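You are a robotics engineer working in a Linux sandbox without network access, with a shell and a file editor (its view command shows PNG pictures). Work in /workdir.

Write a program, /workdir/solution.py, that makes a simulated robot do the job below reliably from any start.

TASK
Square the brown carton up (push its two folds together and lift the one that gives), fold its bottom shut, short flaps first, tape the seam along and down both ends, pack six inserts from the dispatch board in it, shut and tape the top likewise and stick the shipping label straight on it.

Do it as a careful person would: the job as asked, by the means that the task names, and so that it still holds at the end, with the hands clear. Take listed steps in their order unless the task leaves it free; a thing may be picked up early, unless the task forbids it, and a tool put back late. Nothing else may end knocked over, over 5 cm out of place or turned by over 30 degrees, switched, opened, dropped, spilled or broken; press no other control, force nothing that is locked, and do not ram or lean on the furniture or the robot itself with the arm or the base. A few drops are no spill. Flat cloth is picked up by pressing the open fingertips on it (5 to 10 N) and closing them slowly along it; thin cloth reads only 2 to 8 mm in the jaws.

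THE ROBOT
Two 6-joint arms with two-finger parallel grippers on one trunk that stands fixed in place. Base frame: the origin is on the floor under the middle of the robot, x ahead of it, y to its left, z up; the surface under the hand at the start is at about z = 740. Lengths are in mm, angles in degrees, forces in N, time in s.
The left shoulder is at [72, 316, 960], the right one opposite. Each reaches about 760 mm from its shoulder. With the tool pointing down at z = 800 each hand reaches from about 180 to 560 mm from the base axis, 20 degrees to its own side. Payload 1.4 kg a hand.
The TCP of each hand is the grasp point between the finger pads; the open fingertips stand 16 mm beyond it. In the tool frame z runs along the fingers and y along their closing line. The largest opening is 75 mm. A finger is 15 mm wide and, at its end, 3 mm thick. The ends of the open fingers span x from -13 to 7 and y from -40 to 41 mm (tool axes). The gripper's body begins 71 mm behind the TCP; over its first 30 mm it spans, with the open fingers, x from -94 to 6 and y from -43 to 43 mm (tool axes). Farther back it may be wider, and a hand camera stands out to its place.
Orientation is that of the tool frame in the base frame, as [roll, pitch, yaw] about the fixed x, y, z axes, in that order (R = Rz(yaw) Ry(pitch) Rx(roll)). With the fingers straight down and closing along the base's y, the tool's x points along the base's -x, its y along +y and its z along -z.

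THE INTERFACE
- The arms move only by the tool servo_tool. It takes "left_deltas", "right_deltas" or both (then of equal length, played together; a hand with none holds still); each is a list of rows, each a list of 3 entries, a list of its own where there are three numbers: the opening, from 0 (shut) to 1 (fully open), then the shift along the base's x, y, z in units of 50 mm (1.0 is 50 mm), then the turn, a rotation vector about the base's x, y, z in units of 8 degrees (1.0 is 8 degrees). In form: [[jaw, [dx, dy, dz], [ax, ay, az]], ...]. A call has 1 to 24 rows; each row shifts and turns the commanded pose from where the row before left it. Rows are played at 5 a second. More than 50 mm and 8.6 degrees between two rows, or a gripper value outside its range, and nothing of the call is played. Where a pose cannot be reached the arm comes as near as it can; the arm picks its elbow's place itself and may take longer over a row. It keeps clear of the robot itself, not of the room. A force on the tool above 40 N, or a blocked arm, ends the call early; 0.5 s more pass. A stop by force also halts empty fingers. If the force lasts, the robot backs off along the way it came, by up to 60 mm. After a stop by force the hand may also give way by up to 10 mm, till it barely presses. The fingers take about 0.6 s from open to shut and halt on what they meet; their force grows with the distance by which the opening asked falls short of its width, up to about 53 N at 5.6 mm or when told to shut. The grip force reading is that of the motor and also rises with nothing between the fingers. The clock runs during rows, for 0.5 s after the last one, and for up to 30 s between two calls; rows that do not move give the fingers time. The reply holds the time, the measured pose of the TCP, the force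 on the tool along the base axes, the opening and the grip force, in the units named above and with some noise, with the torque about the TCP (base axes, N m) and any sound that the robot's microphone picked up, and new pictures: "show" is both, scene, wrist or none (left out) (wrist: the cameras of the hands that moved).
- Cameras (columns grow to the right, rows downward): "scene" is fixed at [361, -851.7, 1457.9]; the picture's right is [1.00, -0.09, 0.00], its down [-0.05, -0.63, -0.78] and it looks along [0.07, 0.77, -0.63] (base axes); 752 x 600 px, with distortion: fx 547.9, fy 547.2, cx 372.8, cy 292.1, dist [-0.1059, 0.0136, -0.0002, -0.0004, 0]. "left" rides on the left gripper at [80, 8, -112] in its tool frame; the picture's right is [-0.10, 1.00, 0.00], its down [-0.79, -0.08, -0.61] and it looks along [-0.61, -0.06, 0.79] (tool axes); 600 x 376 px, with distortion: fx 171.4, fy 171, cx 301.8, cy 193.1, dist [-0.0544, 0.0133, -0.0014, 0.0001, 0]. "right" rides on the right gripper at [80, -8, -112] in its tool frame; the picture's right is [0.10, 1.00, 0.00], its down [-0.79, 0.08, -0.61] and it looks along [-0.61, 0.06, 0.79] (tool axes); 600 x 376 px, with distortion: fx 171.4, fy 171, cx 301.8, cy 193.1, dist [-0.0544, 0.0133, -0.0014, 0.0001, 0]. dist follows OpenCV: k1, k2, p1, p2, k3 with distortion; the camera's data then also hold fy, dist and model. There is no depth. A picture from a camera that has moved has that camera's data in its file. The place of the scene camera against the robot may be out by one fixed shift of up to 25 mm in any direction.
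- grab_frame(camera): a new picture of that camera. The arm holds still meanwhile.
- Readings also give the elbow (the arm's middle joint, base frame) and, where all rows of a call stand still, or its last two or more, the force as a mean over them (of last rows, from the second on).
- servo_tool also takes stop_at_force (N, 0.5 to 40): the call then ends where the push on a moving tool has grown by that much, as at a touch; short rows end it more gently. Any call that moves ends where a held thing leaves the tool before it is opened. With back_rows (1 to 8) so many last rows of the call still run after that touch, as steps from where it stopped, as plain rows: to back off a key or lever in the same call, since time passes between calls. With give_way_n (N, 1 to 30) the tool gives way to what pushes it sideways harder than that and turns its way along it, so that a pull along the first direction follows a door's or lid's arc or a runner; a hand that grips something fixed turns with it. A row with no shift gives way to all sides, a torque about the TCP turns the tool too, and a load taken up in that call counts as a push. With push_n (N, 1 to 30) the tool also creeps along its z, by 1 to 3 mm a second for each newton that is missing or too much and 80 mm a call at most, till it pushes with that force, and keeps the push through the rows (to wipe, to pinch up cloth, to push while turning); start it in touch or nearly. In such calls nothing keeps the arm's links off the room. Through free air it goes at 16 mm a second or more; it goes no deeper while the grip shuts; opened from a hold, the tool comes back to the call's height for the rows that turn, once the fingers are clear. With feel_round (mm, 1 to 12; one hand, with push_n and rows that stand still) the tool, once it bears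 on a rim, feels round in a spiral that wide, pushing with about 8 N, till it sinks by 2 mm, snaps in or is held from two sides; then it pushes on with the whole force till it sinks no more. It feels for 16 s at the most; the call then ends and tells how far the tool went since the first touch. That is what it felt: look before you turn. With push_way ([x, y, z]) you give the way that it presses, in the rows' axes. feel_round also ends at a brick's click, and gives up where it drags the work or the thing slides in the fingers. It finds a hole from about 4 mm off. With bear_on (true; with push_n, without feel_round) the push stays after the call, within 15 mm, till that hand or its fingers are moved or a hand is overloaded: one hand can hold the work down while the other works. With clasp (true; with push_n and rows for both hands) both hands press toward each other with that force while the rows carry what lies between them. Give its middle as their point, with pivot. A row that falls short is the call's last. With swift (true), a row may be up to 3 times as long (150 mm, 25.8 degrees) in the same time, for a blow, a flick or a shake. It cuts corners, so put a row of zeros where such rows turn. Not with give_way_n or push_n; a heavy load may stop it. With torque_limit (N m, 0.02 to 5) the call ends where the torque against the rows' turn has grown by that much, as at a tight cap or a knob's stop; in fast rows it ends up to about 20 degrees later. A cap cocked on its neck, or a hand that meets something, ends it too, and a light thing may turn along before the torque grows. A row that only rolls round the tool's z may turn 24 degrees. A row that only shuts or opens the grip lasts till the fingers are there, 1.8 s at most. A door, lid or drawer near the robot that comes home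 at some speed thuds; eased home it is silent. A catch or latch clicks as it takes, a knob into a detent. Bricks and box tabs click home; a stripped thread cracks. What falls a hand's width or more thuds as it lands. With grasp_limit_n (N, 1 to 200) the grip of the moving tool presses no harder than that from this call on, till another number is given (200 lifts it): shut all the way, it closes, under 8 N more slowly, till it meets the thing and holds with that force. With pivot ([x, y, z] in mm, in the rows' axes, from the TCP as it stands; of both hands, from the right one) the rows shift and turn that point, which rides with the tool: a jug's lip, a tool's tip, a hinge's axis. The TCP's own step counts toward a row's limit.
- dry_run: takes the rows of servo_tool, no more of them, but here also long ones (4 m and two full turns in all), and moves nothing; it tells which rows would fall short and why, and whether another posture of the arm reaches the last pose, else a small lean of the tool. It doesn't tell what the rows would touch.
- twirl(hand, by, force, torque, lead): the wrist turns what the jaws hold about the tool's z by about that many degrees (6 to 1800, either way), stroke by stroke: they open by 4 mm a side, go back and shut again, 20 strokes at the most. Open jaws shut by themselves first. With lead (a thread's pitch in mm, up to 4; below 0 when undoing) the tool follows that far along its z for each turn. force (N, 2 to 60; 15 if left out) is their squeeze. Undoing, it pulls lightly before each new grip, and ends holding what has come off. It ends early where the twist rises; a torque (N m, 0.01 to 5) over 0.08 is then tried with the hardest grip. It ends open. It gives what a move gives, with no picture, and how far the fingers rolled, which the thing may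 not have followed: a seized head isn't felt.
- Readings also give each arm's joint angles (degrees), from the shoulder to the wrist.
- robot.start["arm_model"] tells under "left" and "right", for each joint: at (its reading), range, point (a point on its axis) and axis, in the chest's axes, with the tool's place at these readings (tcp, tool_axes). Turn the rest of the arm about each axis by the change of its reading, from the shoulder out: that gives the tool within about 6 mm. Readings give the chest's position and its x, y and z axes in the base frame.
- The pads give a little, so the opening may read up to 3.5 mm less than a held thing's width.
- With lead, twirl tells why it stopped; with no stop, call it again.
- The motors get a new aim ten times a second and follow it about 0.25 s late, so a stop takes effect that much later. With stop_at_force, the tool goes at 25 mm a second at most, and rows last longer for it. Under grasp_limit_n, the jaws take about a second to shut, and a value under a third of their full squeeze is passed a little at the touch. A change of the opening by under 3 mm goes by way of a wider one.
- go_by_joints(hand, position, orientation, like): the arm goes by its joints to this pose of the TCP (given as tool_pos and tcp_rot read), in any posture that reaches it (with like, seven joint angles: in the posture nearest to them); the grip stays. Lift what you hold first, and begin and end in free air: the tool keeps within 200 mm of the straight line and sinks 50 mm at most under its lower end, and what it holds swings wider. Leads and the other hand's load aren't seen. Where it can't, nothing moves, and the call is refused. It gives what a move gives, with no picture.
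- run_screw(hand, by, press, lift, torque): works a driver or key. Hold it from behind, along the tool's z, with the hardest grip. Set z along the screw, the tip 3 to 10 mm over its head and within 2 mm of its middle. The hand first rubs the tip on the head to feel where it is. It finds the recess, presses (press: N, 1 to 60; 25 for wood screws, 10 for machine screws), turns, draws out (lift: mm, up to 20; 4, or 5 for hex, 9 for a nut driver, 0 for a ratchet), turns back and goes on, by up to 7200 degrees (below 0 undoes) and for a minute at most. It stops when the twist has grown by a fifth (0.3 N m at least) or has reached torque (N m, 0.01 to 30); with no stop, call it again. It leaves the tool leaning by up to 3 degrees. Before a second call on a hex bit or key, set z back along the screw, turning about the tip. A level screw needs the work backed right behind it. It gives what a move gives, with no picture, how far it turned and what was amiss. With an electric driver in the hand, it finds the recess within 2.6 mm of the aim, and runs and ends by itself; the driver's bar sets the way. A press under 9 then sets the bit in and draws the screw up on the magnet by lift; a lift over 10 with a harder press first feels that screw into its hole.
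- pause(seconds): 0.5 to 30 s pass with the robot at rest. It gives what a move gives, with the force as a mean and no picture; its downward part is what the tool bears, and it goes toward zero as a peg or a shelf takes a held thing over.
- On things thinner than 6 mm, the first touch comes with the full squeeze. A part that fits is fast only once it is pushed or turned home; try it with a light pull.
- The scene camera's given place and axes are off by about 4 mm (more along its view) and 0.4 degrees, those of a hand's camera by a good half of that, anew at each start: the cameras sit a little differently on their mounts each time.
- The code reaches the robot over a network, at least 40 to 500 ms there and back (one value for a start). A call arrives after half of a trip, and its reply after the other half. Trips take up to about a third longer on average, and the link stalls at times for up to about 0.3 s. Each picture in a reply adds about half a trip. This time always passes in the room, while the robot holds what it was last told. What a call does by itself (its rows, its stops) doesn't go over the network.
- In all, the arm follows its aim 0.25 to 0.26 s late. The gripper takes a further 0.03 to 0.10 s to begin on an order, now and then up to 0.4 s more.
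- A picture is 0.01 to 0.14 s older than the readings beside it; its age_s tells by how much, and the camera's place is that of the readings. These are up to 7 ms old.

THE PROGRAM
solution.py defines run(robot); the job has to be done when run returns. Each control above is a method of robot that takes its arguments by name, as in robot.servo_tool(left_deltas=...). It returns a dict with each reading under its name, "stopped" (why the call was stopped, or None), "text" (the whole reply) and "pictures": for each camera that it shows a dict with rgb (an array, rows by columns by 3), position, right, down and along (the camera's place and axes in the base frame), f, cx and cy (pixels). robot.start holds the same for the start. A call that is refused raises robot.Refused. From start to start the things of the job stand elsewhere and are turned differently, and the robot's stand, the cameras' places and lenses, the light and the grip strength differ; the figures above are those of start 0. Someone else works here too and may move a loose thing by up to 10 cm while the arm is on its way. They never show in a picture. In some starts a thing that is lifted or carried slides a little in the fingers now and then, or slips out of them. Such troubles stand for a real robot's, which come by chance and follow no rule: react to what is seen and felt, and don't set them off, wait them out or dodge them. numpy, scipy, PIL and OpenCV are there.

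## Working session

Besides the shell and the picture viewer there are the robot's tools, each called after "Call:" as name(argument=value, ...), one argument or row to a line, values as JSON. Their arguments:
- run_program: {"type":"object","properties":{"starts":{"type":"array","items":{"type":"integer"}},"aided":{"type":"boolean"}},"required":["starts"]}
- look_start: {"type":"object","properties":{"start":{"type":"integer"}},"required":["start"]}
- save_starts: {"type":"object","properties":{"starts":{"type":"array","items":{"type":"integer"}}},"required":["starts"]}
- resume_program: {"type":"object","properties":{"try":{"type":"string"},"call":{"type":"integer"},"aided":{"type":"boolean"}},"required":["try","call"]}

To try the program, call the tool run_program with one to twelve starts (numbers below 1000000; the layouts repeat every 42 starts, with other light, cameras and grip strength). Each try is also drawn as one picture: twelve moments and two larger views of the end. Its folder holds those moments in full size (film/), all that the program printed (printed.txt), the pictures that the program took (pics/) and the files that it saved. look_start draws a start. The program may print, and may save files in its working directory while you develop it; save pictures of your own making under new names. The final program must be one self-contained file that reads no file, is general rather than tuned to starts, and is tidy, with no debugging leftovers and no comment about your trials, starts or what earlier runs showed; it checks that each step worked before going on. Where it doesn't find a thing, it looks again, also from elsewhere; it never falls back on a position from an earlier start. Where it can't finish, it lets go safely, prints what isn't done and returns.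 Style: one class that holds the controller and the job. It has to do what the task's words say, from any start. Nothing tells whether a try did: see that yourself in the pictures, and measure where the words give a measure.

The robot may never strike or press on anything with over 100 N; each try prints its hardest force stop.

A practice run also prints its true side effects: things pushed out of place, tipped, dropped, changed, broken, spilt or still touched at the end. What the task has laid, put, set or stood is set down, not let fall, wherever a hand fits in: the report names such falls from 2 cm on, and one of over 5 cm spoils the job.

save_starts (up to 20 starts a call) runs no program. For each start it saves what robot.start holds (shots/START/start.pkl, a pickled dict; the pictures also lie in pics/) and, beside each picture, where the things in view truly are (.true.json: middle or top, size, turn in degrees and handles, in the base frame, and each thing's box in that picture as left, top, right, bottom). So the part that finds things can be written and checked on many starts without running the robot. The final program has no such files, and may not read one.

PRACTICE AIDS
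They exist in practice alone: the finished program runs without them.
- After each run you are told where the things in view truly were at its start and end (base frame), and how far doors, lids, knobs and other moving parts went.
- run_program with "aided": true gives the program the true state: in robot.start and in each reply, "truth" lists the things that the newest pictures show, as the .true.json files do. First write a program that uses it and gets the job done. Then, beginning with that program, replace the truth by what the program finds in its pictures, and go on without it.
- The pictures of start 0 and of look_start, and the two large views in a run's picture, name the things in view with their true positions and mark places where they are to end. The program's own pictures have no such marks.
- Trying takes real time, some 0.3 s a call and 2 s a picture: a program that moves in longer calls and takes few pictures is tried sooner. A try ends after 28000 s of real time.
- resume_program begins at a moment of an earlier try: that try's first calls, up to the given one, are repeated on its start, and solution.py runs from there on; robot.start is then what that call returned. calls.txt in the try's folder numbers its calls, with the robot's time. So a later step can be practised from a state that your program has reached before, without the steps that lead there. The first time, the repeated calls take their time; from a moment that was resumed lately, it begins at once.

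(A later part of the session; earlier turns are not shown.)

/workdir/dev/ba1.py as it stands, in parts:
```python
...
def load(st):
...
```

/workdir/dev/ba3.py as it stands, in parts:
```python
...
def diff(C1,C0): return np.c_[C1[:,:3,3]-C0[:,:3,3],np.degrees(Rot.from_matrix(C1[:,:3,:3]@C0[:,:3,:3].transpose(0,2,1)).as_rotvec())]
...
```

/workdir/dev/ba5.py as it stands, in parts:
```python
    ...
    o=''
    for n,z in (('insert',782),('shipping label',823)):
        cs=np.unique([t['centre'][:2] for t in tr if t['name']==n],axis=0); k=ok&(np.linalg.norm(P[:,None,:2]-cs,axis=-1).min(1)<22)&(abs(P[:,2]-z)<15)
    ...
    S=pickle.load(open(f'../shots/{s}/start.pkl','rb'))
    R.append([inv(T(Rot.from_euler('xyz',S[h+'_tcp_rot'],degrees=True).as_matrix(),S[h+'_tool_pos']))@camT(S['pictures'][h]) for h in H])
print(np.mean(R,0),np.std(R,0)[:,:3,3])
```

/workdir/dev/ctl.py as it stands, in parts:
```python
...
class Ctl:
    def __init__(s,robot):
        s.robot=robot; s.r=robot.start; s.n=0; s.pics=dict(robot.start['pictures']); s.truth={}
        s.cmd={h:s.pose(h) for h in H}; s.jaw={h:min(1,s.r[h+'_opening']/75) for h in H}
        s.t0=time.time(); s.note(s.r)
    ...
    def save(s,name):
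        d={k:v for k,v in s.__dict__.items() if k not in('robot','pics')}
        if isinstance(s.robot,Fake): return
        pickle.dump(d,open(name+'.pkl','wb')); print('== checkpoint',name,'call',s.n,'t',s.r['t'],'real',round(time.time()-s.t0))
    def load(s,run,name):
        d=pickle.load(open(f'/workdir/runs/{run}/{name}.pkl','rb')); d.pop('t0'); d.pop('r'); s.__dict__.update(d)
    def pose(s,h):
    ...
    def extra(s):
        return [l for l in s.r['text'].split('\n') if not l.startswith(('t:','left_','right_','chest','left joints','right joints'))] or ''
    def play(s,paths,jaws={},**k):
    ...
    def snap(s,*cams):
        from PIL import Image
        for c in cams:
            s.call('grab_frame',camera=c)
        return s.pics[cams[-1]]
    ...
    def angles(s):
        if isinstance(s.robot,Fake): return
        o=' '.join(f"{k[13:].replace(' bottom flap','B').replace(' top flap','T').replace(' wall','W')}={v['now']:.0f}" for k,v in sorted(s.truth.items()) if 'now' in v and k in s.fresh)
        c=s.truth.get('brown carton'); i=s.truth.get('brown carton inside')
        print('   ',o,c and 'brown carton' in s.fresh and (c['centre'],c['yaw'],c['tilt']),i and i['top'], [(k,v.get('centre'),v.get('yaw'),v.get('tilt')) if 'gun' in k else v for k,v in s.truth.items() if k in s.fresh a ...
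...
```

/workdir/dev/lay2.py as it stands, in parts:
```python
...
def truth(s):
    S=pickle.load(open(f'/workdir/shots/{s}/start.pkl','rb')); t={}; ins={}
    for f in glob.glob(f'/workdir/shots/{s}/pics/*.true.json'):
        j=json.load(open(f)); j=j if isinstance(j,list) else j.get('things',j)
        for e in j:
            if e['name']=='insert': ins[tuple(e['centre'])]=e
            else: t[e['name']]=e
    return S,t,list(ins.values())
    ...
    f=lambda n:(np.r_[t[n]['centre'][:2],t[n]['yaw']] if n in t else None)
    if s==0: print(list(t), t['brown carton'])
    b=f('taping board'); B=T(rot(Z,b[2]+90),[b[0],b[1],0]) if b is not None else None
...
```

```bash
mkdir -p /workdir/dev/src; cd /workdir/dev/src; cat > 00_head.py <<'E'
"""Squares up, tapes, packs, shuts and labels a carton with two soft arms.

Lengths are in mm, angles in degrees and forces in N. A pose is a 4 x 4 matrix in the base
frame. A hand is LEFT or RIGHT, which is also the sign of y on its side.
"""
import itertools

import cv2
import numpy as np
from scipy.sparse.csgraph import dijkstra
from scipy.spatial.transform import Rotation

LEFT, RIGHT = HANDS = (1, -1)
NAME = {LEFT: "left", RIGHT: "right"}
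X, Y, Z = np.eye(3)

# The arms: link lengths, joint ranges, and how the soft joints behave.
SHOULDER, UPPER_ARM, FOREARM, WRIST_LINK, ELBOW_BEND = 20.0, 264.0, 252.2, 74.1, 13.77
WRIST = np.array([-44.0, 0, -166.2])
LOW = np.array([-147.0, -87, 21, -87, 4, -117])
HIGH = np.array([172.0, 117, 174, 87, 176, 117])
STIFFNESS = np.array([80.0, 80, 80, 10, 10, 10])  # N m per radian
FRICTION = np.array([0.35, 0.95, 0.95, 0.9, 1.05, 0.9])  # how far a joint trails its aim
FLEX = np.array([0.1, 0.03, 0.04, 0.08, 0.11, 0.12])  # unread yield per degree of that trail

# Points of the shut fingers' end, and balls (x, y, z, radius) that cover the hand.
TIP, HEEL, TOE = np.array([[-3.0, 0, 16], [-13, 0, 16], [7, 0, 16]])
FINGER = np.array([(-8, 1, 12, 4), (2, 1, 12, 4), (-13, 2, 0, 6), (0, 2, 0, 6), (-22, 3, -16, 8),
                   (-3, 5, -16, 9), (-38, 5, -34, 10), (-6, 8, -35, 12), (-72, 6, -58, 11),
                   (-42, 9, -55, 14), (-8, 12, -57, 15)], float)
PALM = np.array([(x, y, -86, 21) for x in (-76, -44, -12) for y in (-25, 25)]
                + [(-44, 0, -120, 35), (-44, 0, -160, 38), (-44, 0, -195, 32), (15, 0, -115, 11),
                   (38, 0, -115, 11), (60, 0, -115, 12), (86, 0, -119, 24)], float)

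TABLE = 740.0
E
cat > 10_geo.py <<'E'


def unit(v):
    v = np.asarray(v, float)
    return v / (np.linalg.norm(v, axis=-1, keepdims=True) + 1e-12)


def stack(*parts):
    return np.stack(np.broadcast_arrays(*parts), -1).astype(float)


def dot(a, b):
    return (a * b).sum(-1)


def sin(angle):
    return np.sin(np.radians(angle))


def cos(angle):
    return np.cos(np.radians(angle))


def heading(v):
    return np.degrees(np.arctan2(v[..., 1], v[..., 0]))


def wrap(angle, period=360):
    return (angle + period / 2) % period - period / 2


def pose(axes=np.eye(3), place=(0, 0, 0)):
    out = np.zeros(np.broadcast_shapes(np.shape(axes)[:-2], np.shape(place)[:-1]) + (4, 4))
    out[..., :3, :3], out[..., :3, 3], out[..., 3, 3] = axes, place, 1
    return out


def shift(x=0, y=0, z=0):
    return pose(place=stack(x, y, z))


def turn(axis, angle=1.0):
    """The pose turned by the rotation vector axis * angle."""
    vector = np.asarray(axis, float) * np.asarray(angle, float)[..., None]
    axes = Rotation.from_rotvec(vector.reshape(-1, 3), degrees=True).as_matrix()
    return pose(axes.reshape(vector.shape + (3,)))


def aligned(z, x):
    """The pose with this z axis, and its x axis as near to x as can be."""
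    z = unit(z)
    y = unit(np.cross(z, x))
    return pose(stack(np.cross(y, z), y, z))


def put(frame, points):
    return rotate(frame, points) + frame[..., :3, 3]


def rotate(frame, vectors):
    return (frame[..., :3, :3] @ np.asarray(vectors, float)[..., None])[..., 0]


def placed(frame, point, place):
    """The frame, shifted so that this point of it comes to the place."""
    return pose(place=place - put(frame, point)) @ frame


def inverse(frame):
    return np.linalg.inv(frame)


def twist(a, b):
    """Shift and rotation vector that lead from pose a to pose b."""
    axes = b[..., :3, :3] @ np.swapaxes(a[..., :3, :3], -1, -2)
    vector = Rotation.from_matrix(axes.reshape(-1, 3, 3)).as_rotvec(degrees=True)
    return b[..., :3, 3] - a[..., :3, 3], vector.reshape(axes.shape[:-1])


def blend(a, b, share, pivot=(0, 0, 0)):
    share = np.asarray(share, float)
    place = put(a, pivot) + share[..., None] * (put(b, pivot) - put(a, pivot))
    return placed(turn(twist(a, b)[1], share) @ a, pivot, place)


def box_distance(points, box):
    """Signed distance from a box, which is its frame and its half sizes."""
    frame, half = box
    over = np.abs((points - frame[:3, 3]) @ frame[:3, :3]) - half
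    return np.linalg.norm(np.maximum(over, 0), axis=-1) + np.minimum(over.max(-1), 0)


def box(frame, low, high):
    return frame @ pose(place=np.add(low, high) / 2), np.subtract(high, low) / 2


def chain(hand, joints):
    """The tool's pose, and the places of shoulder, elbow, forearm's end and wrist motor."""
    base, lift, elbow, pitch, swing, roll = np.moveaxis(np.asarray(joints, float), -1, 0)
    out = stack(cos(base), -hand * sin(base), 0)
    across = np.cross(Z, out)

    def along(rise):
        return cos(rise)[..., None] * out + sin(rise)[..., None] * Z

    a = np.array([60, 300 * hand, 960]) + SHOULDER * out
    b = a + UPPER_ARM * along(90 - lift)
    c = b + FOREARM * along(90 - lift - elbow + ELBOW_BEND)
    link, under = along(90 - lift - elbow - pitch), along(-lift - elbow - pitch)
    z = sin(swing)[..., None] * link - hand * cos(swing)[..., None] * across
    x = cos(roll)[..., None] * under - hand * sin(roll)[..., None] * np.cross(z, under)
    wrist = c + WRIST_LINK * link
    return placed(aligned(z, x), WRIST, wrist), (a, b, c, wrist - 66 * under)


def forward(hand, joints):
    return chain(hand, joints)[0]


def solve(hand, tool):
    """Joint angles for a pose. Beyond the arm's length the elbow's angle leaves its range."""
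    wrist = put(tool, WRIST) - [60, 300 * hand, 960]
    out = unit(wrist * [1, 1, 0])
    across = np.cross(Z, out)
    x, z = tool[..., :3, 0], tool[..., :3, 2]
    link = unit(z - across * dot(z, across)[..., None])
    end = wrist - WRIST_LINK * link - SHOULDER * out
    span = np.linalg.norm(end, axis=-1)
    bend = (span ** 2 - UPPER_ARM ** 2 - FOREARM ** 2) / (2 * UPPER_ARM * FOREARM)
    bend = np.degrees(np.arccos(np.clip(bend, -1, 1)))
    rise = heading(stack(dot(end, out), end[..., 2])) + heading(
        stack(UPPER_ARM + FOREARM * cos(bend), FOREARM * sin(bend)))
    elbow = bend + ELBOW_BEND - np.maximum(span - UPPER_ARM - FOREARM, 0) / 3
    pitch = wrap(rise - bend - ELBOW_BEND - heading(stack(dot(link, out), link[..., 2])))
    swing = heading(stack(-hand * dot(z, across), dot(z, link)))
    under = np.cross(across, link)
    roll = heading(stack(dot(under, x), -hand * dot(np.cross(under, x), z)))
    return stack(-hand * heading(out), 90 - rise, elbow, pitch, swing, roll)


def jacobian(hand, joints, point):
    """Shift of a point of the tool per degree of each joint, a row for each."""
    joints = np.asarray(joints)[..., None, :]
    return (put(forward(hand, joints + 0.01 * np.eye(6)), point)
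            - put(forward(hand, joints), point)) / 0.01


def lean_for(hand, joints, point, force):
    """How far the joints' aims must lead for this point of the tool to exert the force."""
    torque = dot(jacobian(hand, joints, point), np.asarray(force, float)[..., None, :])
    return np.degrees(np.degrees(torque) / 1000 / STIFFNESS) * (1 + FLEX)
E
cat > 20_arm.py <<'E'


class CartonJob:
    """The controller of both arms, what it knows of the bench, and the job's steps."""

    def __init__(self, robot):
        self.robot = robot
        self.reading = robot.start
        self.random = np.random.default_rng(0)
        self.offset = {h: np.zeros(6) for h in HANDS}  # true less read joint angles
        self.mount = {h: shift(80, 8 * h, -112) @ aligned(
            (-0.6093, -0.0595 * h, 0.7907), (-0.0975 * h, 0.9952, 0)) for h in HANDS}
        self.point = {h: TIP for h in HANDS}  # the point of the tool that works
        self.load = {h: None for h in HANDS}  # weight, its place and the balls of a held thing
        self.jaw = {h: min(1.0, self.reading[NAME[h] + "_opening"] / 75) for h in HANDS}
        self.things = {"table": [box(pose(), (150, -1000, 600), (1200, 1000, TABLE))],
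                       "robot": [box(pose(), (-100, -400, 800), (130, 400, 915))]}
        self.command, self.goal, self.force, self.way, self.trim = {}, {}, {}, {}, {}
        self.start_from_readings()

    # ---------------------------------------------------------------- driving the arms

    def call(self, name, **arguments):
        self.reading = getattr(self.robot, name)(**arguments)
        return self.reading

    def read_pose(self, hand):
        angles = self.reading[NAME[hand] + "_tcp_rot"]
        return pose(Rotation.from_euler("xyz", angles, degrees=True).as_matrix(),
                    self.reading[NAME[hand] + "_tool_pos"])

    def joints(self, hand):
        """The true joint angles, as well as they are known."""
        read = solve(hand, self.read_pose(hand))
        return read + self.offset[hand] + FLEX * (read - solve(hand, self.command[hand]))

    def tool(self, hand):
        return forward(hand, self.joints(hand))

    def wanted(self, hand):
        return forward(hand, self.goal[hand])

    def error(self, hand):
        """From the working point to where it should be."""
        return put(self.wanted(hand), self.point[hand]) - put(self.tool(hand), self.point[hand])

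    def opening(self, hand):
        return self.reading[NAME[hand] + "_opening"]

    def start_from_readings(self):
        """The robot holds its measured poses at the start and after a stop."""
        for hand in HANDS:
            self.command[hand] = self.read_pose(hand)
            self.goal[hand] = self.joints(hand)
            self.force[hand], self.way[hand], self.trim[hand] = np.zeros(3), np.zeros(6), np.zeros(6)

    def send(self, aims, jaws):
        """Plays rows of motor angles and jaw openings, split as the robot needs them."""
        rows = {h: [] for h in aims}
        for i in range(len(next(iter(aims.values())))):
            ends = {h: forward(h, np.clip(aims[h][i], LOW, HIGH)) for h in aims}
            steps = {h: twist(self.command[h], ends[h]) for h in aims}
            parts = 1 + int(max(max(np.linalg.norm(d) / 49, np.linalg.norm(r) / 8.5)
                                for d, r in steps.values()))
            for hand, (d, r) in steps.items():
                self.command[hand], self.jaw[hand] = ends[hand], float(jaws[hand][i])
                rows[hand] += parts * [[self.jaw[hand], (d / 50 / parts).tolist(),
                                        (r / 8 / parts).tolist()]]
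        for first in range(0, len(rows[hand]), 24):
            self.call("servo_tool", **{NAME[h] + "_deltas": rows[h][first:first + 24] for h in rows})
            if self.reading["stopped"]:
                self.start_from_readings()
                raise RuntimeError(f"the arm was stopped: {self.reading['stopped']}")

    def follow(self, paths, forces=None, jaws=None, rest=True):
        """Follows rows of true joint angles, leading them for friction, weight and force."""
        aims, openings = {}, {}
        for hand, path in paths.items():
            force = (forces or {}).get(hand, np.zeros((len(path), 3)))
            aim = path - self.offset[hand] + self.trim[hand]
            aim += lean_for(hand, path, self.point[hand], force)
            if self.load[hand]:
                aim += lean_for(hand, path, self.load[hand][1], self.load[hand][0] * Z)
            lead = []
            for joints in path:
                self.way[hand] = np.clip(self.way[hand] + 4 * (joints - self.goal[hand]), -1, 1)
                self.goal[hand] = joints
                lead.append(FRICTION * self.way[hand])
            self.force[hand] = force[-1]
            aims[hand] = aim + lead
            if rest:
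                aims[hand] = np.vstack([aims[hand], aims[hand][-1], aim[-1] + 0.5 * lead[-1]])
            jaw = (jaws or {}).get(hand, self.jaw[hand])
            openings[hand] = np.interp(range(len(aims[hand])), (-1, len(path) - 1),
                                       (self.jaw[hand], jaw))
        self.send(aims, openings)

    def move(self, poses, forces=None, jaws=None, step=25, rest=True):
        """Moves the hands together in straight lines through their poses.

        Each hand exerts its force (one, or one for each pose) with its working point.
        """
        poses = {h: np.reshape(p, (-1, 4, 4)) for h, p in poses.items()}
        keys = {h: np.concatenate([[self.wanted(h)], poses[h]]) for h in poses}
        loads = {h: np.vstack([self.force[h], np.broadcast_to(
            (forces or {}).get(h, 0.0), (len(poses[h]), 3))]) for h in poses}
        paths, pushes = {h: [] for h in poses}, {h: [] for h in poses}
        for i in range(len(next(iter(poses.values())))):
            rows = 1 + int(max(max(
                np.linalg.norm(np.diff(put(keys[h][i:i + 2], self.point[h]), axis=0)) / step,
                np.linalg.norm(twist(*keys[h][i:i + 2])[1]) / min(6.5, step / 3),
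                np.linalg.norm(loads[h][i + 1] - loads[h][i]) / 2.5) for h in poses))
            share = np.arange(1, rows + 1) / rows
            for h in poses:
                paths[h].extend(solve(h, blend(*keys[h][i:i + 2], share, self.point[h])))
                pushes[h].extend(loads[h][i] + share[:, None] * (loads[h][i + 1] - loads[h][i]))
        for hand in poses:
            if self.slack(hand, np.array(paths[hand])).min() < -4:
                raise RuntimeError(f"the {NAME[hand]} hand cannot reach its work")
        self.follow({h: np.array(paths[h]) for h in poses},
                    {h: np.array(pushes[h]) for h in poses}, jaws, rest)

    def settle(self, *hands, within=2.5):
        """In free air: works the remaining error of the joints off."""
        for _ in range(3):
            hands = [h for h in hands if np.linalg.norm(self.error(h)) > within]
            if not hands:
                return
            for hand in hands:
                miss = self.goal[hand] - self.joints(hand)
                short = miss * self.way[hand] > 0
                self.trim[hand] = np.clip(self.trim[hand] + np.where(
                    short | (abs(miss) > FRICTION), 0.8 * miss, 0), -4, 4)
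                self.way[hand] = np.where(abs(miss) > 0.2, np.sign(miss), 0)
            self.follow({h: self.goal[h][None] for h in hands})

    def grip(self, hand, jaw):
        """Sets the jaws and waits for them."""
        self.send({hand: np.tile(solve(hand, self.command[hand]), (3, 1))}, {hand: [jaw] * 3})

    # ---------------------------------------------------------------- keeping clear

    def slack(self, hand, joints):
        """Degrees left to the nearest end of a joint's range."""
        read = joints - self.offset[hand]
        return np.minimum(read - LOW, HIGH - read).min(-1)

    def balls(self, hand, joints, jaw=None, fingers=0):
        """Centres and radii of the balls that cover an arm, less so many from each finger's end."""
        tool, (shoulder, elbow, end, motor) = chain(hand, joints)
        finger = FINGER[fingers:] + [0, 37.5 * (self.jaw[hand] if jaw is None else jaw), 0, 0]
        held = self.load[hand][2] if self.load[hand] and not fingers else np.zeros((0, 4))
        local = np.vstack([finger, finger * [1, -1, 1, 1], PALM, held])
        links = [shoulder + t * (elbow - shoulder) for t in (0.4, 0.7, 1)]
        links += [elbow + t * (end - elbow) for t in (0.2, 0.4, 0.6, 0.8, 1)] + [motor]
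        centres = local[:, :3] @ np.swapaxes(tool[..., :3, :3], -1, -2) + tool[..., None, :3, 3]
        return (np.concatenate([centres, np.stack(links, -2)], -2),
                np.r_[local[:, 3], 42, 42, 48, 40, 36, 36, 36, 42, 40])

    def room(self, hand, joints, jaw=None, fingers=0, ignore=(), things=None):
        """Distance between an arm and the things on the bench."""
        centres, radii = self.balls(hand, joints, jaw, fingers)
        return np.min([(box_distance(centres, part) - radii).min(-1)
                       for name, parts in (things or self.things).items() if name not in ignore
                       for part in parts], 0)

    def apart(self, hand, joints, others):
        """Distance between an arm and the other one."""
        (a, ra), (b, rb) = self.balls(hand, joints), self.balls(-hand, others)
        squares = (dot(a, a)[..., None] + dot(b, b)[..., None, :]
                   - 2 * a @ np.swapaxes(b, -1, -2))
        return (np.sqrt(np.maximum(squares, 0)) - ra[:, None] - rb).min((-1, -2))

    def clearance(self, hand, joints):
        return np.minimum(self.room(hand, joints), self.apart(hand, joints, self.goal[-hand]) - 10)

    def route(self, hand, target, margin):
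        """Corners of a free way in joint space to the target, or None."""
        lever = np.array([8.0, 7, 6, 4.5, 4, 3])
        ends = np.array([self.goal[hand], target])
        tight = self.clearance(hand, ends) - 2

        def free(a, b):
            path = np.linspace(a, b, 3 + int(np.linalg.norm((b - a) * lever) / 18))
            away = np.linalg.norm((path[:, None] - ends) * lever, axis=-1)
            return (self.clearance(hand, path) > np.minimum(margin, (tight + 0.1 * away).min(1))).all()

        if free(*ends):
            return ends
        spread = self.random.uniform(0.1, 1, (600, 1)) * [35, 30, 35, 45, 40, 45]
        nodes = self.random.normal(
            ends[0] + self.random.uniform(-0.3, 1.3, (600, 1)).clip(0, 1) * (ends[1] - ends[0]), spread)
        nodes = nodes[(self.slack(hand, nodes) > 2) & (self.clearance(hand, nodes) > margin + 5)]
        nodes = np.vstack([ends, nodes[:160]])
        cost = np.linalg.norm((nodes[:, None] - nodes) * lever, axis=-1) + 80
        proven = set()
        for _ in range(700):
            before = dijkstra(cost, indices=1, return_predecessors=True)[1]
            way = [0]
            while way[-1] > 1 or len(way) == 1:
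                way.append(before[way[-1]])
            if way[-1] < 0:
                break
            for a, b in itertools.pairwise(way):
                if (a, b) not in proven and not free(nodes[a], nodes[b]):
                    cost[a, b] = cost[b, a] = np.inf
                    break
                proven.add((a, b))
            else:
                return nodes[way]
        return None

    def travel(self, hand, target, jaw=None):
        """Goes to a pose by a way that touches nothing."""
        joints = solve(hand, target)
        if self.slack(hand, joints) < -2:
            raise RuntimeError(f"the {NAME[hand]} hand cannot reach its work")
        for margin in (30, 18, 10):
            corners = self.route(hand, joints, margin)
            if corners is not None:
                break
        else:
            raise RuntimeError(f"the {NAME[hand]} hand finds no free way")
        path, pace = [], 0.65 if self.load[hand] or margin < 20 else 1
        for a, b in itertools.pairwise(corners):
            tools = forward(hand, np.linspace(a, b, 11))
            d, r = (10 * np.linalg.norm(v, axis=1).max() for v in twist(tools[:-1], tools[1:]))
            share = np.linspace(0, 1, 3 + int(max(d / 38, r / 7) / pace))[1:, None]
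            path.extend(a + (b - a) * (share - 0.06 * sin(360 * share)))
        self.trim[hand] *= 0.5
        self.follow({hand: np.array(path)}, jaws=None if jaw is None else {hand: jaw})

    def best(self, hand, ways, jaw=None, fingers=0, ignore=(), things=None):
        """Rates ways (rows of poses) by reach and room: 1 is ample, 0 is none."""
        joints = solve(hand, ways)
        reach = self.slack(hand, joints).min(-1) / 15
        rating = np.minimum(reach, 0)
        good = reach > 0
        room = self.room(hand, joints[good], jaw, fingers, ignore, things).min(-1) / 20
        rating[good] = np.minimum(np.minimum(reach[good], room), 1) + 0.02 * np.minimum(reach[good], 3)
        return rating
E
cat > 30_cam.py <<'E'

    # ---------------------------------------------------------------- cameras

    def picture(self, hand):
        """A picture, with what is needed to place its camera."""
        view = dict(self.call("grab_frame", camera=NAME[hand])["pictures"][NAME[hand]])
        view.update(hand=hand, joints=self.joints(hand) - self.offset[hand], jaw=self.opening(hand) / 75,
                    other=self.balls(-hand, self.joints(-hand)))
        self.place_camera(view)
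        centres, radii = self.balls(hand, self.joints(hand), view["jaw"])
        own = slice(0, 2 * len(FINGER) + 9)
        view["clear"] = self.unhidden(view, centres[own], radii[own] + 3) & self.unhidden(
            view, view["other"][0], view["other"][1] + 10) & self.unhidden(view, centres[-9:], radii[-9:])
        return view

    def place_camera(self, view):
        hand = view["hand"]
        view["pose"] = forward(hand, view["joints"] + self.offset[hand]) @ self.mount[hand]

    @staticmethod
    def pixels(view, points):
        """Where points show in a picture; far outside it for those behind or beside the camera."""
        local = (points - view["pose"][:3, 3]) @ view["pose"][:3, :3]
        depth = np.maximum(local[..., 2], 1e-3)
        x, y = local[..., 0] / depth, local[..., 1] / depth
        k1, k2, p1, p2, k3 = view["dist"]
        r2 = np.minimum(x * x + y * y, 6)
        gain = 1 + r2 * (k1 + r2 * (k2 + r2 * k3))
        x, y = x.clip(-5, 5), y.clip(-5, 5)
        return stack(view["f"] * (x * gain + 2 * p1 * x * y + p2 * (r2 + 2 * x * x)) + view["cx"],
                     view["fy"] * (y * gain + 2 * p2 * x * y + p1 * (r2 + 2 * y * y)) + view["cy"])

    @staticmethod
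    def sample(image, pixels):
        flat = pixels.reshape(-1, pixels.shape[-2], 2).astype(np.float32)
        out = cv2.remap(image, flat, None, cv2.INTER_LINEAR)
        return out.reshape(pixels.shape[:-1] + image.shape[2:])

    def unhidden(self, view, centres, radii):
        """Mask of the picture that these balls leave free."""
        mask = np.ones(view["rgb"].shape[:2], np.uint8)
        ring = stack(cos(np.arange(0, 360, 30)), sin(np.arange(0, 360, 30)), 0)
        for centre, radius in zip(centres, radii):
            sight = centre - view["pose"][:3, 3]
            rim = centre + 1.1 * radius * rotate(aligned(sight, (0.3, 0.5, 0.8)), ring)
            rim = rim[unit(rim - view["pose"][:3, 3]) @ view["pose"][:3, 2] > 0.2]
            if len(rim) > 2:
                cv2.fillConvexPoly(mask, cv2.convexHull(self.pixels(view, rim).astype(np.int32)), 0)
        return mask

    @staticmethod
    def grid(height, pitch):
        """Points of a level map of the bench, ahead at the top and the left at the left."""
        return stack(np.arange(860, 140, -pitch)[:, None], np.arange(760, -760, -pitch), height)

    def from_above(self, view, points):
        """The picture laid onto a map's points, and how well it shows each."""
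        pixels = self.pixels(view, points)
        sight = points - view["pose"][:3, 3]
        steep = -unit(sight)[..., 2]
        worth = self.sample(view["clear"], pixels) * (steep > 0.4) * steep ** 3
        return self.sample(view["rgb"], pixels), worth * 300 / max(sight[0, 0, 2] * -1, 200)

    def viewpoints(self, hand, target, distances, slopes, bearings=(0, 360), count=1500):
        """Joint angles with a free arm and the target in the camera's open view."""
        slope, bearing, roll, distance, off = self.random.uniform(
            *np.transpose([slopes, bearings, (0, 360), distances, (8, 22)]), (count, 5)).T
        back = stack(cos(slope) * cos(bearing), cos(slope) * sin(bearing), sin(slope))
        tools = aligned(-back, stack(cos(roll), sin(roll), 0)) @ turn(Y, off)
        joints = solve(hand, placed(tools, self.mount[hand][:3, 3], target + distance[:, None] * back))
        joints = joints[self.slack(hand, joints) > 6]
        return joints[self.clearance(hand, joints) > 30]

    def park(self, hand):
        self.travel(hand, forward(hand, np.array([-35.0, -15, 115, 45, 90, 0])))

    # ---------------------------------------------------------------- calibration

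    def tour(self):
        """Pictures of the bench from many postures of both arms."""
        self.things["unknown"] = [box(pose(), (180, -900, TABLE), (900, 900, 835)),
                                  box(pose(), (630, -900, TABLE), (900, 900, 1150))]
        views = []
        for hand in sorted(HANDS, key=lambda h: h * self.tool(h)[1, 3]):
            self.park(hand)
        for hand in HANDS:
            chosen = [self.goal[hand]]
            for side, lowest in 3 * [(370, 55), (0, 65), (330, 45), (-230, 38)]:
                options = self.viewpoints(hand, np.array([460, side * hand, 760]), (250, 420),
                                          (lowest, 90), count=3000)
                options = options[self.slack(hand, options) > 10]
                novelty = np.linalg.norm((options[:, None] - chosen) * [1.3, 1, 1, 1.3, 1.2, 0.7], axis=-1)
                chosen.append(options[novelty.min(1).argmax()])
            for joints in sorted(chosen[1:], key=lambda q: q[0] + 0.3 * q[5]):
                self.travel(hand, forward(hand, joints), jaw=0)
                views.append(self.picture(hand))
            self.park(hand)
        return views

    def features(self, view):
        """Marks in a picture: their places on the map, looks, rays and whether they are print."""
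        points = self.grid(775, 1.6)
        image, worth = self.from_above(view, points)
        grey = cv2.cvtColor(image, cv2.COLOR_RGB2GRAY)
        sift = cv2.SIFT_create(contrastThreshold=0.02, edgeThreshold=6)
        found = sift.detect(grey, cv2.erode((worth > 0).astype(np.uint8), np.ones((11, 11))))
        marks = {(k.pt, k.size): cv2.KeyPoint(*k.pt, k.size, 0, octave=k.octave)
                 for k in found if k.size < 16}
        if len(marks) < 3:
            return None
        marks, looks = sift.compute(grey, list(marks.values()))
        at = np.array([k.pt for k in marks])
        places = points[0, 0] - 1.6 * stack(at[:, 1], at[:, 0], 0)
        pale = cv2.dilate(image.min(-1), np.ones((9, 9)))
        return (places, np.sqrt(looks / looks.sum(1, keepdims=True)),
                put(inverse(view["pose"]), places), self.sample(pale, at) > 0.7 * pale.max())

    def matches(self, views):
        """Marks seen in two pictures: the pictures' numbers, both rays, and whether they are print."""
        marks, out = [self.features(view) for view in views], []
        for (i, a), (j, b) in itertools.combinations(enumerate(marks), 2):
            if a and b:
                unlike = 1 - a[1] @ b[1].T
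                unlike[np.linalg.norm(a[0][:, None] - b[0], axis=-1) > 90] = 2
                mate, (first, second) = unlike.argmin(1), np.partition(unlike, 1).T[:2]
                k = np.flatnonzero((unlike.argmin(0)[mate] == np.arange(len(mate)))
                                   & (first < 0.7 * second) & (first < 0.1))
                k = self.random.permutation(k)[:60]
                out.append((np.full(len(k), i), np.full(len(k), j), a[2][k], b[2][mate[k]], a[3][k]))
        return [np.concatenate(part) for part in zip(*out)]

    def calibrate(self, views):
        """Finds the joints' zero errors and the cameras' mounts that make the pictures agree."""
        first, second, rays_a, rays_b, printed = self.matches(views)
        doubt = np.tile([1.3, 0.6, 0.6, 3, 3, 3, 1.5, 1.5, 1.5, 0.2, 0.2, 0.2], 2)
        hands = np.array([view["hand"] for view in views])
        joints = np.array([view["joints"] for view in views])

        def unpack(values):
            return {h: (self.offset[h] + v[:6], self.mount[h] @ shift(*v[6:9]) @ turn(v[9:]))
                    for h, v in zip(HANDS, (values * doubt).reshape(2, 12))}

        def misses(values, heights):
            cameras = np.zeros((len(views), 4, 4))
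            for hand, (offset, mount) in unpack(values).items():
                cameras[hands == hand] = forward(hand, joints[hands == hand] + offset) @ mount
            hits, slants = [], []
            for camera, rays in (cameras[first], rays_a), (cameras[second], rays_b):
                rays = rotate(camera, rays)
                slants.append(rays[:, :2] / rays[:, 2:])
                hits.append(camera[:, :2, 3] + slants[-1] * (heights - camera[:, 2, 3])[:, None])
            gap, spread = hits[0] - hits[1], slants[0] - slants[1]
            width = np.linalg.norm(spread, axis=1) + 1e-6
            along = dot(gap, spread) / width
            return dot(gap[:, ::-1] * [1, -1], spread) / width, along, heights - along / width

        values, heights = np.zeros(24), np.full(len(first), 780.0)
        for scale in (30, 20, 14, 10, 7, 5, 4, 3, 2.5, 2, 2, 1.5, 1.5, 1.5):
            found = misses(values, heights)[2]
            known = np.where(found > 803, INSERT_TOP + 41, INSERT_TOP)
            level = printed & (abs(found - known) < 3 * scale + 4) & (scale < 6)
            heights = np.where(level, known, found.clip(720, 900))
            both = [np.concatenate(misses(values + 1e-3 * e, heights)[:2]) for e in np.eye(25, 24, -1)]
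            miss, slopes = both[0], (np.transpose(both[1:]) - both[0][:, None]) / 1e-3
            scales = np.repeat([scale, 2 * scale], len(first))
            weight = np.r_[(found > 700) & (found < 950), level] / (1 + (miss / scales) ** 2) ** 2
            weight /= 5 * min(scale, 4) ** 2
            values -= np.linalg.solve(slopes.T * weight @ slopes + np.eye(24),
                                      slopes.T @ (weight * miss) + values)
        agreeing = abs(miss[:len(first)]) < 2
        if min((agreeing & (hands[first] == h) & (hands[second] == h)).sum() for h in HANDS) < 60:
            raise RuntimeError("the pictures do not agree")
        for hand, (offset, mount) in unpack(values).items():
            self.goal[hand] = self.goal[hand] + offset - self.offset[hand]
            self.offset[hand], self.mount[hand] = offset, mount
        for view in views:
            self.place_camera(view)
        return miss, level, found, first, second
E
cat >> 00_head.py <<'E'
INSERT_TOP = 782.0
E
cat > 99_end.py <<'E'


def run(robot):
    CartonJob(robot).run()
E
cd ..; cat > build <<'E'
cat /workdir/dev/src/*.py > /workdir/dev/job.py
E
cat > dv.py <<'E'
"""development wrapper: logging, checkpoints, truth"""
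import os,sys,time,pickle,builtins,traceback
import job
from job import *
np.set_printoptions(precision=1,suppress=True,linewidth=170)
_f=None
def print(*a):
    global _f
    if _f is None: _f=open('log.txt','a') if '/runs/' in os.getcwd() else sys.stdout
    builtins.print(*a,file=_f,flush=True)
job.print=print
class Fake:
    Refused=KeyError
    def __init__(s,n=0): s.start=pickle.load(open(f'/workdir/shots/{n}/start.pkl','rb')); s.job=None; s.rows=0
    def __getattr__(s,name):
        def f(**k):
            r=dict(s.start); j=s.job
            s.rows+=max([len(v) for n,v in k.items() if n.endswith('deltas')]+[0]); r['t']=s.rows/5
            for h in HANDS:
                M=forward(h,j.goal[h]-j.offset[h]); r[NAME[h]+'_tool_pos']=M[:3,3]; r[NAME[h]+'_tcp_rot']=Rotation.from_matrix(M[:3,:3]).as_euler('xyz',degrees=True); r[NAME[h]+'_opening']=75*j.jaw[h]
            return r
        return f
class Dev(CartonJob):
    def __init__(s,robot):
        s.n=0; s.truth={}; s.t0=time.time(); s.fake=isinstance(robot,Fake); s.fresh=set(); s.inserts_true=[]
        if s.fake: robot.job=s
        super().__init__(robot); s.note(robot.start)
    def joints(s,h):
        return s.goal[h] if s.fake and h in s.goal else super().joints(h)
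    def note(s,r):
        if r.get('truth'):
            s.fresh={t['name'] for t in r['truth']}
            for t in r['truth']:
                if t['name']!='insert': s.truth[t['name']]=t
            s.inserts_true=[t for t in r['truth'] if t['name']=='insert']
    def call(s,name,**k):
        r=super().call(name,**k); s.n+=1; s.note(r)
        x=[l for l in r['text'].split('\n') if l and not l.startswith(('t:','left_','right_','chest','left joints','right joints','truth'))]
        if x and not s.fake and name!='grab_frame': print(f'  [{s.n}] !',str(x)[:300])
        return r
    def picture(s,h):
        v=super().picture(h); v['truth']=s.reading.get('truth'); v['n']=s.n; return v
    def save(s,name):
        if s.fake: return
        pickle.dump({k:v for k,v in s.__dict__.items() if k not in('robot',) and not callable(v)},open(name+'.pkl','wb')); print('== checkpoint',name,'call',s.n,'t',s.reading['t'],'real',round(time.time()-s.t0))
    def load_(s,run,name):
        d=pickle.load(open(f'/workdir/runs/{run}/{name}.pkl','rb'))
        for k in('t0','reading','fake'): d.pop(k)
        s.__dict__.update(d)
    def log(s,tag,hs=HANDS):
        o=f'[{s.n}] {tag} t={s.reading["t"]:.0f}'
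        for h in hs: o+=f' | {NAME[h][0]} p{put(s.tool(h),s.point[h])} e{s.error(h)} F{s.force[h]} o{s.opening(h):.0f}'+(f' q{s.goal[h].round()}' if s.fake else '')
        print(o)
    def scene(s,name=None):
        if s.fake: return
        from PIL import Image
        r=s.call('grab_frame',camera='scene')
        if name: Image.fromarray(r['pictures']['scene']['rgb']).save(name+'_scene.png')
        s.angles()
    def shot(s,name,*hs):
        from PIL import Image
        V=[s.picture(h) for h in hs]
        if s.fake: return V
        for h,v in zip(hs,V): Image.fromarray(v['rgb']).save(f'{name}_{NAME[h]}.png')
        pickle.dump(V,open(name+'.pk','wb')); return V
    def angles(s):
        o=' '.join(f"{k[13:].replace(' bottom flap','B').replace(' top flap','T').replace(' wall','W')}={v['now']:.0f}" for k,v in sorted(s.truth.items()) if 'now' in v and k in s.fresh)
        c=s.truth.get('brown carton'); i=s.truth.get('brown carton inside')
        print('   ',o,c and 'brown carton' in s.fresh and (c['centre'],c['yaw'],c['tilt']),i and i['top'],[(v.get('centre'),v.get('yaw'),v.get('tilt')) for k,v in s.truth.items() if k in s.fresh and('gun' in k or 'shipping' in k)])
E
cat > ../solution.py <<'E'
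import sys; sys.path.insert(0,'/workdir/dev')
from dv import *
def run(robot):
    c=Dev(robot)
    tr=c.travel
    def travel(h,M,**k):
        tr(h,M,**k); print(h,c.goal[h].round(),'err',(c.goal[h]-c.joints(h)).round(1),np.linalg.norm(c.error(h)).round(1),c.reading['t'])
    c.travel=travel
    c.views=c.tour(); c.save('toured')
    if c.fake: return
    c.calibrate(c.views); print(c.offset); c.scene(); c.save('calibrated')
E
cat > fake <<'E'
cd /workdir; bash dev/build; timeout 300 python3 -c "
import solution as S
S.run(S.Fake(${1:-0}))"
E
python3 - <<'E'
import subprocess; subprocess.run('bash build',shell=True)
import job,kin,numpy as np
for h,n in((1,'left'),(-1,'right')):
    q=np.array([20,10,80,30,60,40.]); M=job.forward(h,q); print(abs(M-kin.fk(n,q)).max(),job.solve(h,M))
E
time bash fake
```

```text
1.468265509174671e-10 [20. 10. 80. 30. 60. 40.]
1.468265509174671e-10 [20. 10. 80. 30. 60. 40.]
-1 [-35. -15. 115.  45.  90.   0.] err [0. 0. 0. 0. 0. 0.] 0.0 3.4
1 [-35. -15. 115.  45.  90.   0.] err [0. 0. 0. 0. 0. 0.] 0.0 5.6
1 [-71.  12. 130.  57.  32.  94.] err [0. 0. 0. 0. 0. 0.] 0.0 11.8
1 [ -11.  -19.  141.   29.   79. -104.] err [0. 0. 0. 0. 0. 0.] 0.0 22.4
1 [-40. -22. 164.   2.  50.  92.] err [0. 0. 0. 0. 0. 0.] 0.0 31.0
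1 [  40.   17.   94.   52.   87. -103.] err [0. 0. 0. 0. 0. 0.] 0.0 41.0
1 [  46.  -18.  151.   35.  145. -106.] err [0. 0. 0. 0. 0. 0.] 0.0 43.4
1 [-11.  42.  68.  75.  96.  93.] err [0. 0. 0. 0. 0. 0.] 0.0 52.8
1 [ -6. -60. 149.  49.  95. 105.] err [0. 0. 0. 0. 0. 0.] 0.0 55.6
1 [  64.    5.  138.  -14.   99. -104.] err [0. 0. 0. 0. 0. 0.] 0.0 65.6
1 [ 48.  51.  45.  75. 102. -23.] err [0. 0. 0. 0. 0. 0.] 0.0 69.2
1 [22. 25. 97. 39. 70. 79.] err [0. 0. 0. 0. 0. 0.] 0.0 74.4
1 [ 48.   6. 130.  -7.  84. 105.] err [0. 0. 0. 0. 0. 0.] 0.0 76.0
1 [ 71.  45.  50.  61. 122.  89.] err [0. 0. 0. 0. 0. 0.] 0.0 78.4
1 [-35. -15. 115.  45.  90.   0.] err [0. 0. 0. 0. 0. 0.] 0.0 84.2
-1 [  -6.  -14.  123.   49.   88. -104.] err [0. 0. 0. 0. 0. 0.] 0.0 89.4
-1 [-57.  -1. 147.  24.  39.  89.] err [0. 0. 0. 0. 0. 0.] 0.0 99.0
-1 [-52.  41.  82.  75.  53.  75.] err [0. 0. 0. 0. 0. 0.] 0.0 100.6
-1 [ 15.  36.  75.  77. 108. -79.] err [0. 0. 0. 0. 0. 0.] 0.0 109.4
-1 [  44.  -29.  151.   41.  138. -106.] err [0. 0. 0. 0. 0. 0.] 0.0 112.0
-1 [  7. -32. 145.  32. 107. 107.] err [0. 0. 0. 0. 0. 0.] 0.0 121.6
-1 [  71.   36.   71.   76.  131. -101.] err [0. 0. 0. 0. 0. 0.] 0.0 132.4
-1 [15. 24. 96. 44. 62. 99.] err [0. 0. 0. 0. 0. 0.] 0.0 142.6
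-1 [ 72.  36.  88.  22. 118. -71.] err [0. 0. 0. 0. 0. 0.] 0.0 151.0
-1 [30. 52. 47. 75. 95. 79.] err [0. 0. 0. 0. 0. 0.] 0.0 158.0
-1 [ 43.  18. 120.  -7.  80.  85.] err [0. 0. 0. 0. 0. 0.] 0.0 160.0
-1 [ 72.  32.  77.  42. 120. 105.] err [0. 0. 0. 0. 0. 0.] 0.0 161.6
-1 [-35. -15. 115.  45.  90.   0.] err [0. 0. 0. 0. 0. 0.] 0.0 167.2
real	0m1.720s
user	0m1.764s
sys	0m0.127s
```

```bash
cd /workdir/dev; sed -i 's/key=lambda q: q\[0\] + 0.3 \* q\[5\]/key=lambda q: q[5] + 0.4 * q[0]/' src/30_cam.py; for s in 9 12 37 38 13 27; do bash fake $s | sed -n '1p;2p;$p'; done
```

```text
-1 [-35. -15. 115.  45.  90.   0.] err [0. 0. 0. 0. 0. 0.] 0.0 3.8
1 [-35. -15. 115.  45.  90.   0.] err [0. 0. 0. 0. 0. 0.] 0.0 6.0
-1 [-35. -15. 115.  45.  90.   0.] err [0. 0. 0. 0. 0. 0.] 0.0 94.8
-1 [-35. -15. 115.  45.  90.   0.] err [0. 0. 0. 0. 0. 0.] 0.0 3.2
1 [-35. -15. 115.  45.  90.   0.] err [0. 0. 0. 0. 0. 0.] 0.0 5.4
-1 [-35. -15. 115.  45.  90.   0.] err [0. 0. 0. 0. 0. 0.] 0.0 94.2
-1 [-35. -15. 115.  45.  90.   0.] err [0. 0. 0. 0. 0. 0.] 0.0 3.2
1 [-35. -15. 115.  45.  90.   0.] err [0. 0. 0. 0. 0. 0.] 0.0 5.4
-1 [-35. -15. 115.  45.  90.   0.] err [0. 0. 0. 0. 0. 0.] 0.0 94.2
-1 [-35. -15. 115.  45.  90.   0.] err [0. 0. 0. 0. 0. 0.] 0.0 3.0
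1 [-35. -15. 115.  45.  90.   0.] err [0. 0. 0. 0. 0. 0.] 0.0 5.2
-1 [-35. -15. 115.  45.  90.   0.] err [0. 0. 0. 0. 0. 0.] 0.0 94.0
-1 [-35. -15. 115.  45.  90.   0.] err [0. 0. 0. 0. 0. 0.] 0.0 3.6
1 [-35. -15. 115.  45.  90.   0.] err [0. 0. 0. 0. 0. 0.] 0.0 5.8
-1 [-35. -15. 115.  45.  90.   0.] err [0. 0. 0. 0. 0. 0.] 0.0 94.6
-1 [-35. -15. 115.  45.  90.   0.] err [0. 0. 0. 0. 0. 0.] 0.0 3.0
1 [-35. -15. 115.  45.  90.   0.] err [0. 0. 0. 0. 0. 0.] 0.0 5.2
-1 [-35. -15. 115.  45.  90.   0.] err [0. 0. 0. 0. 0. 0.] 0.0 94.0
```

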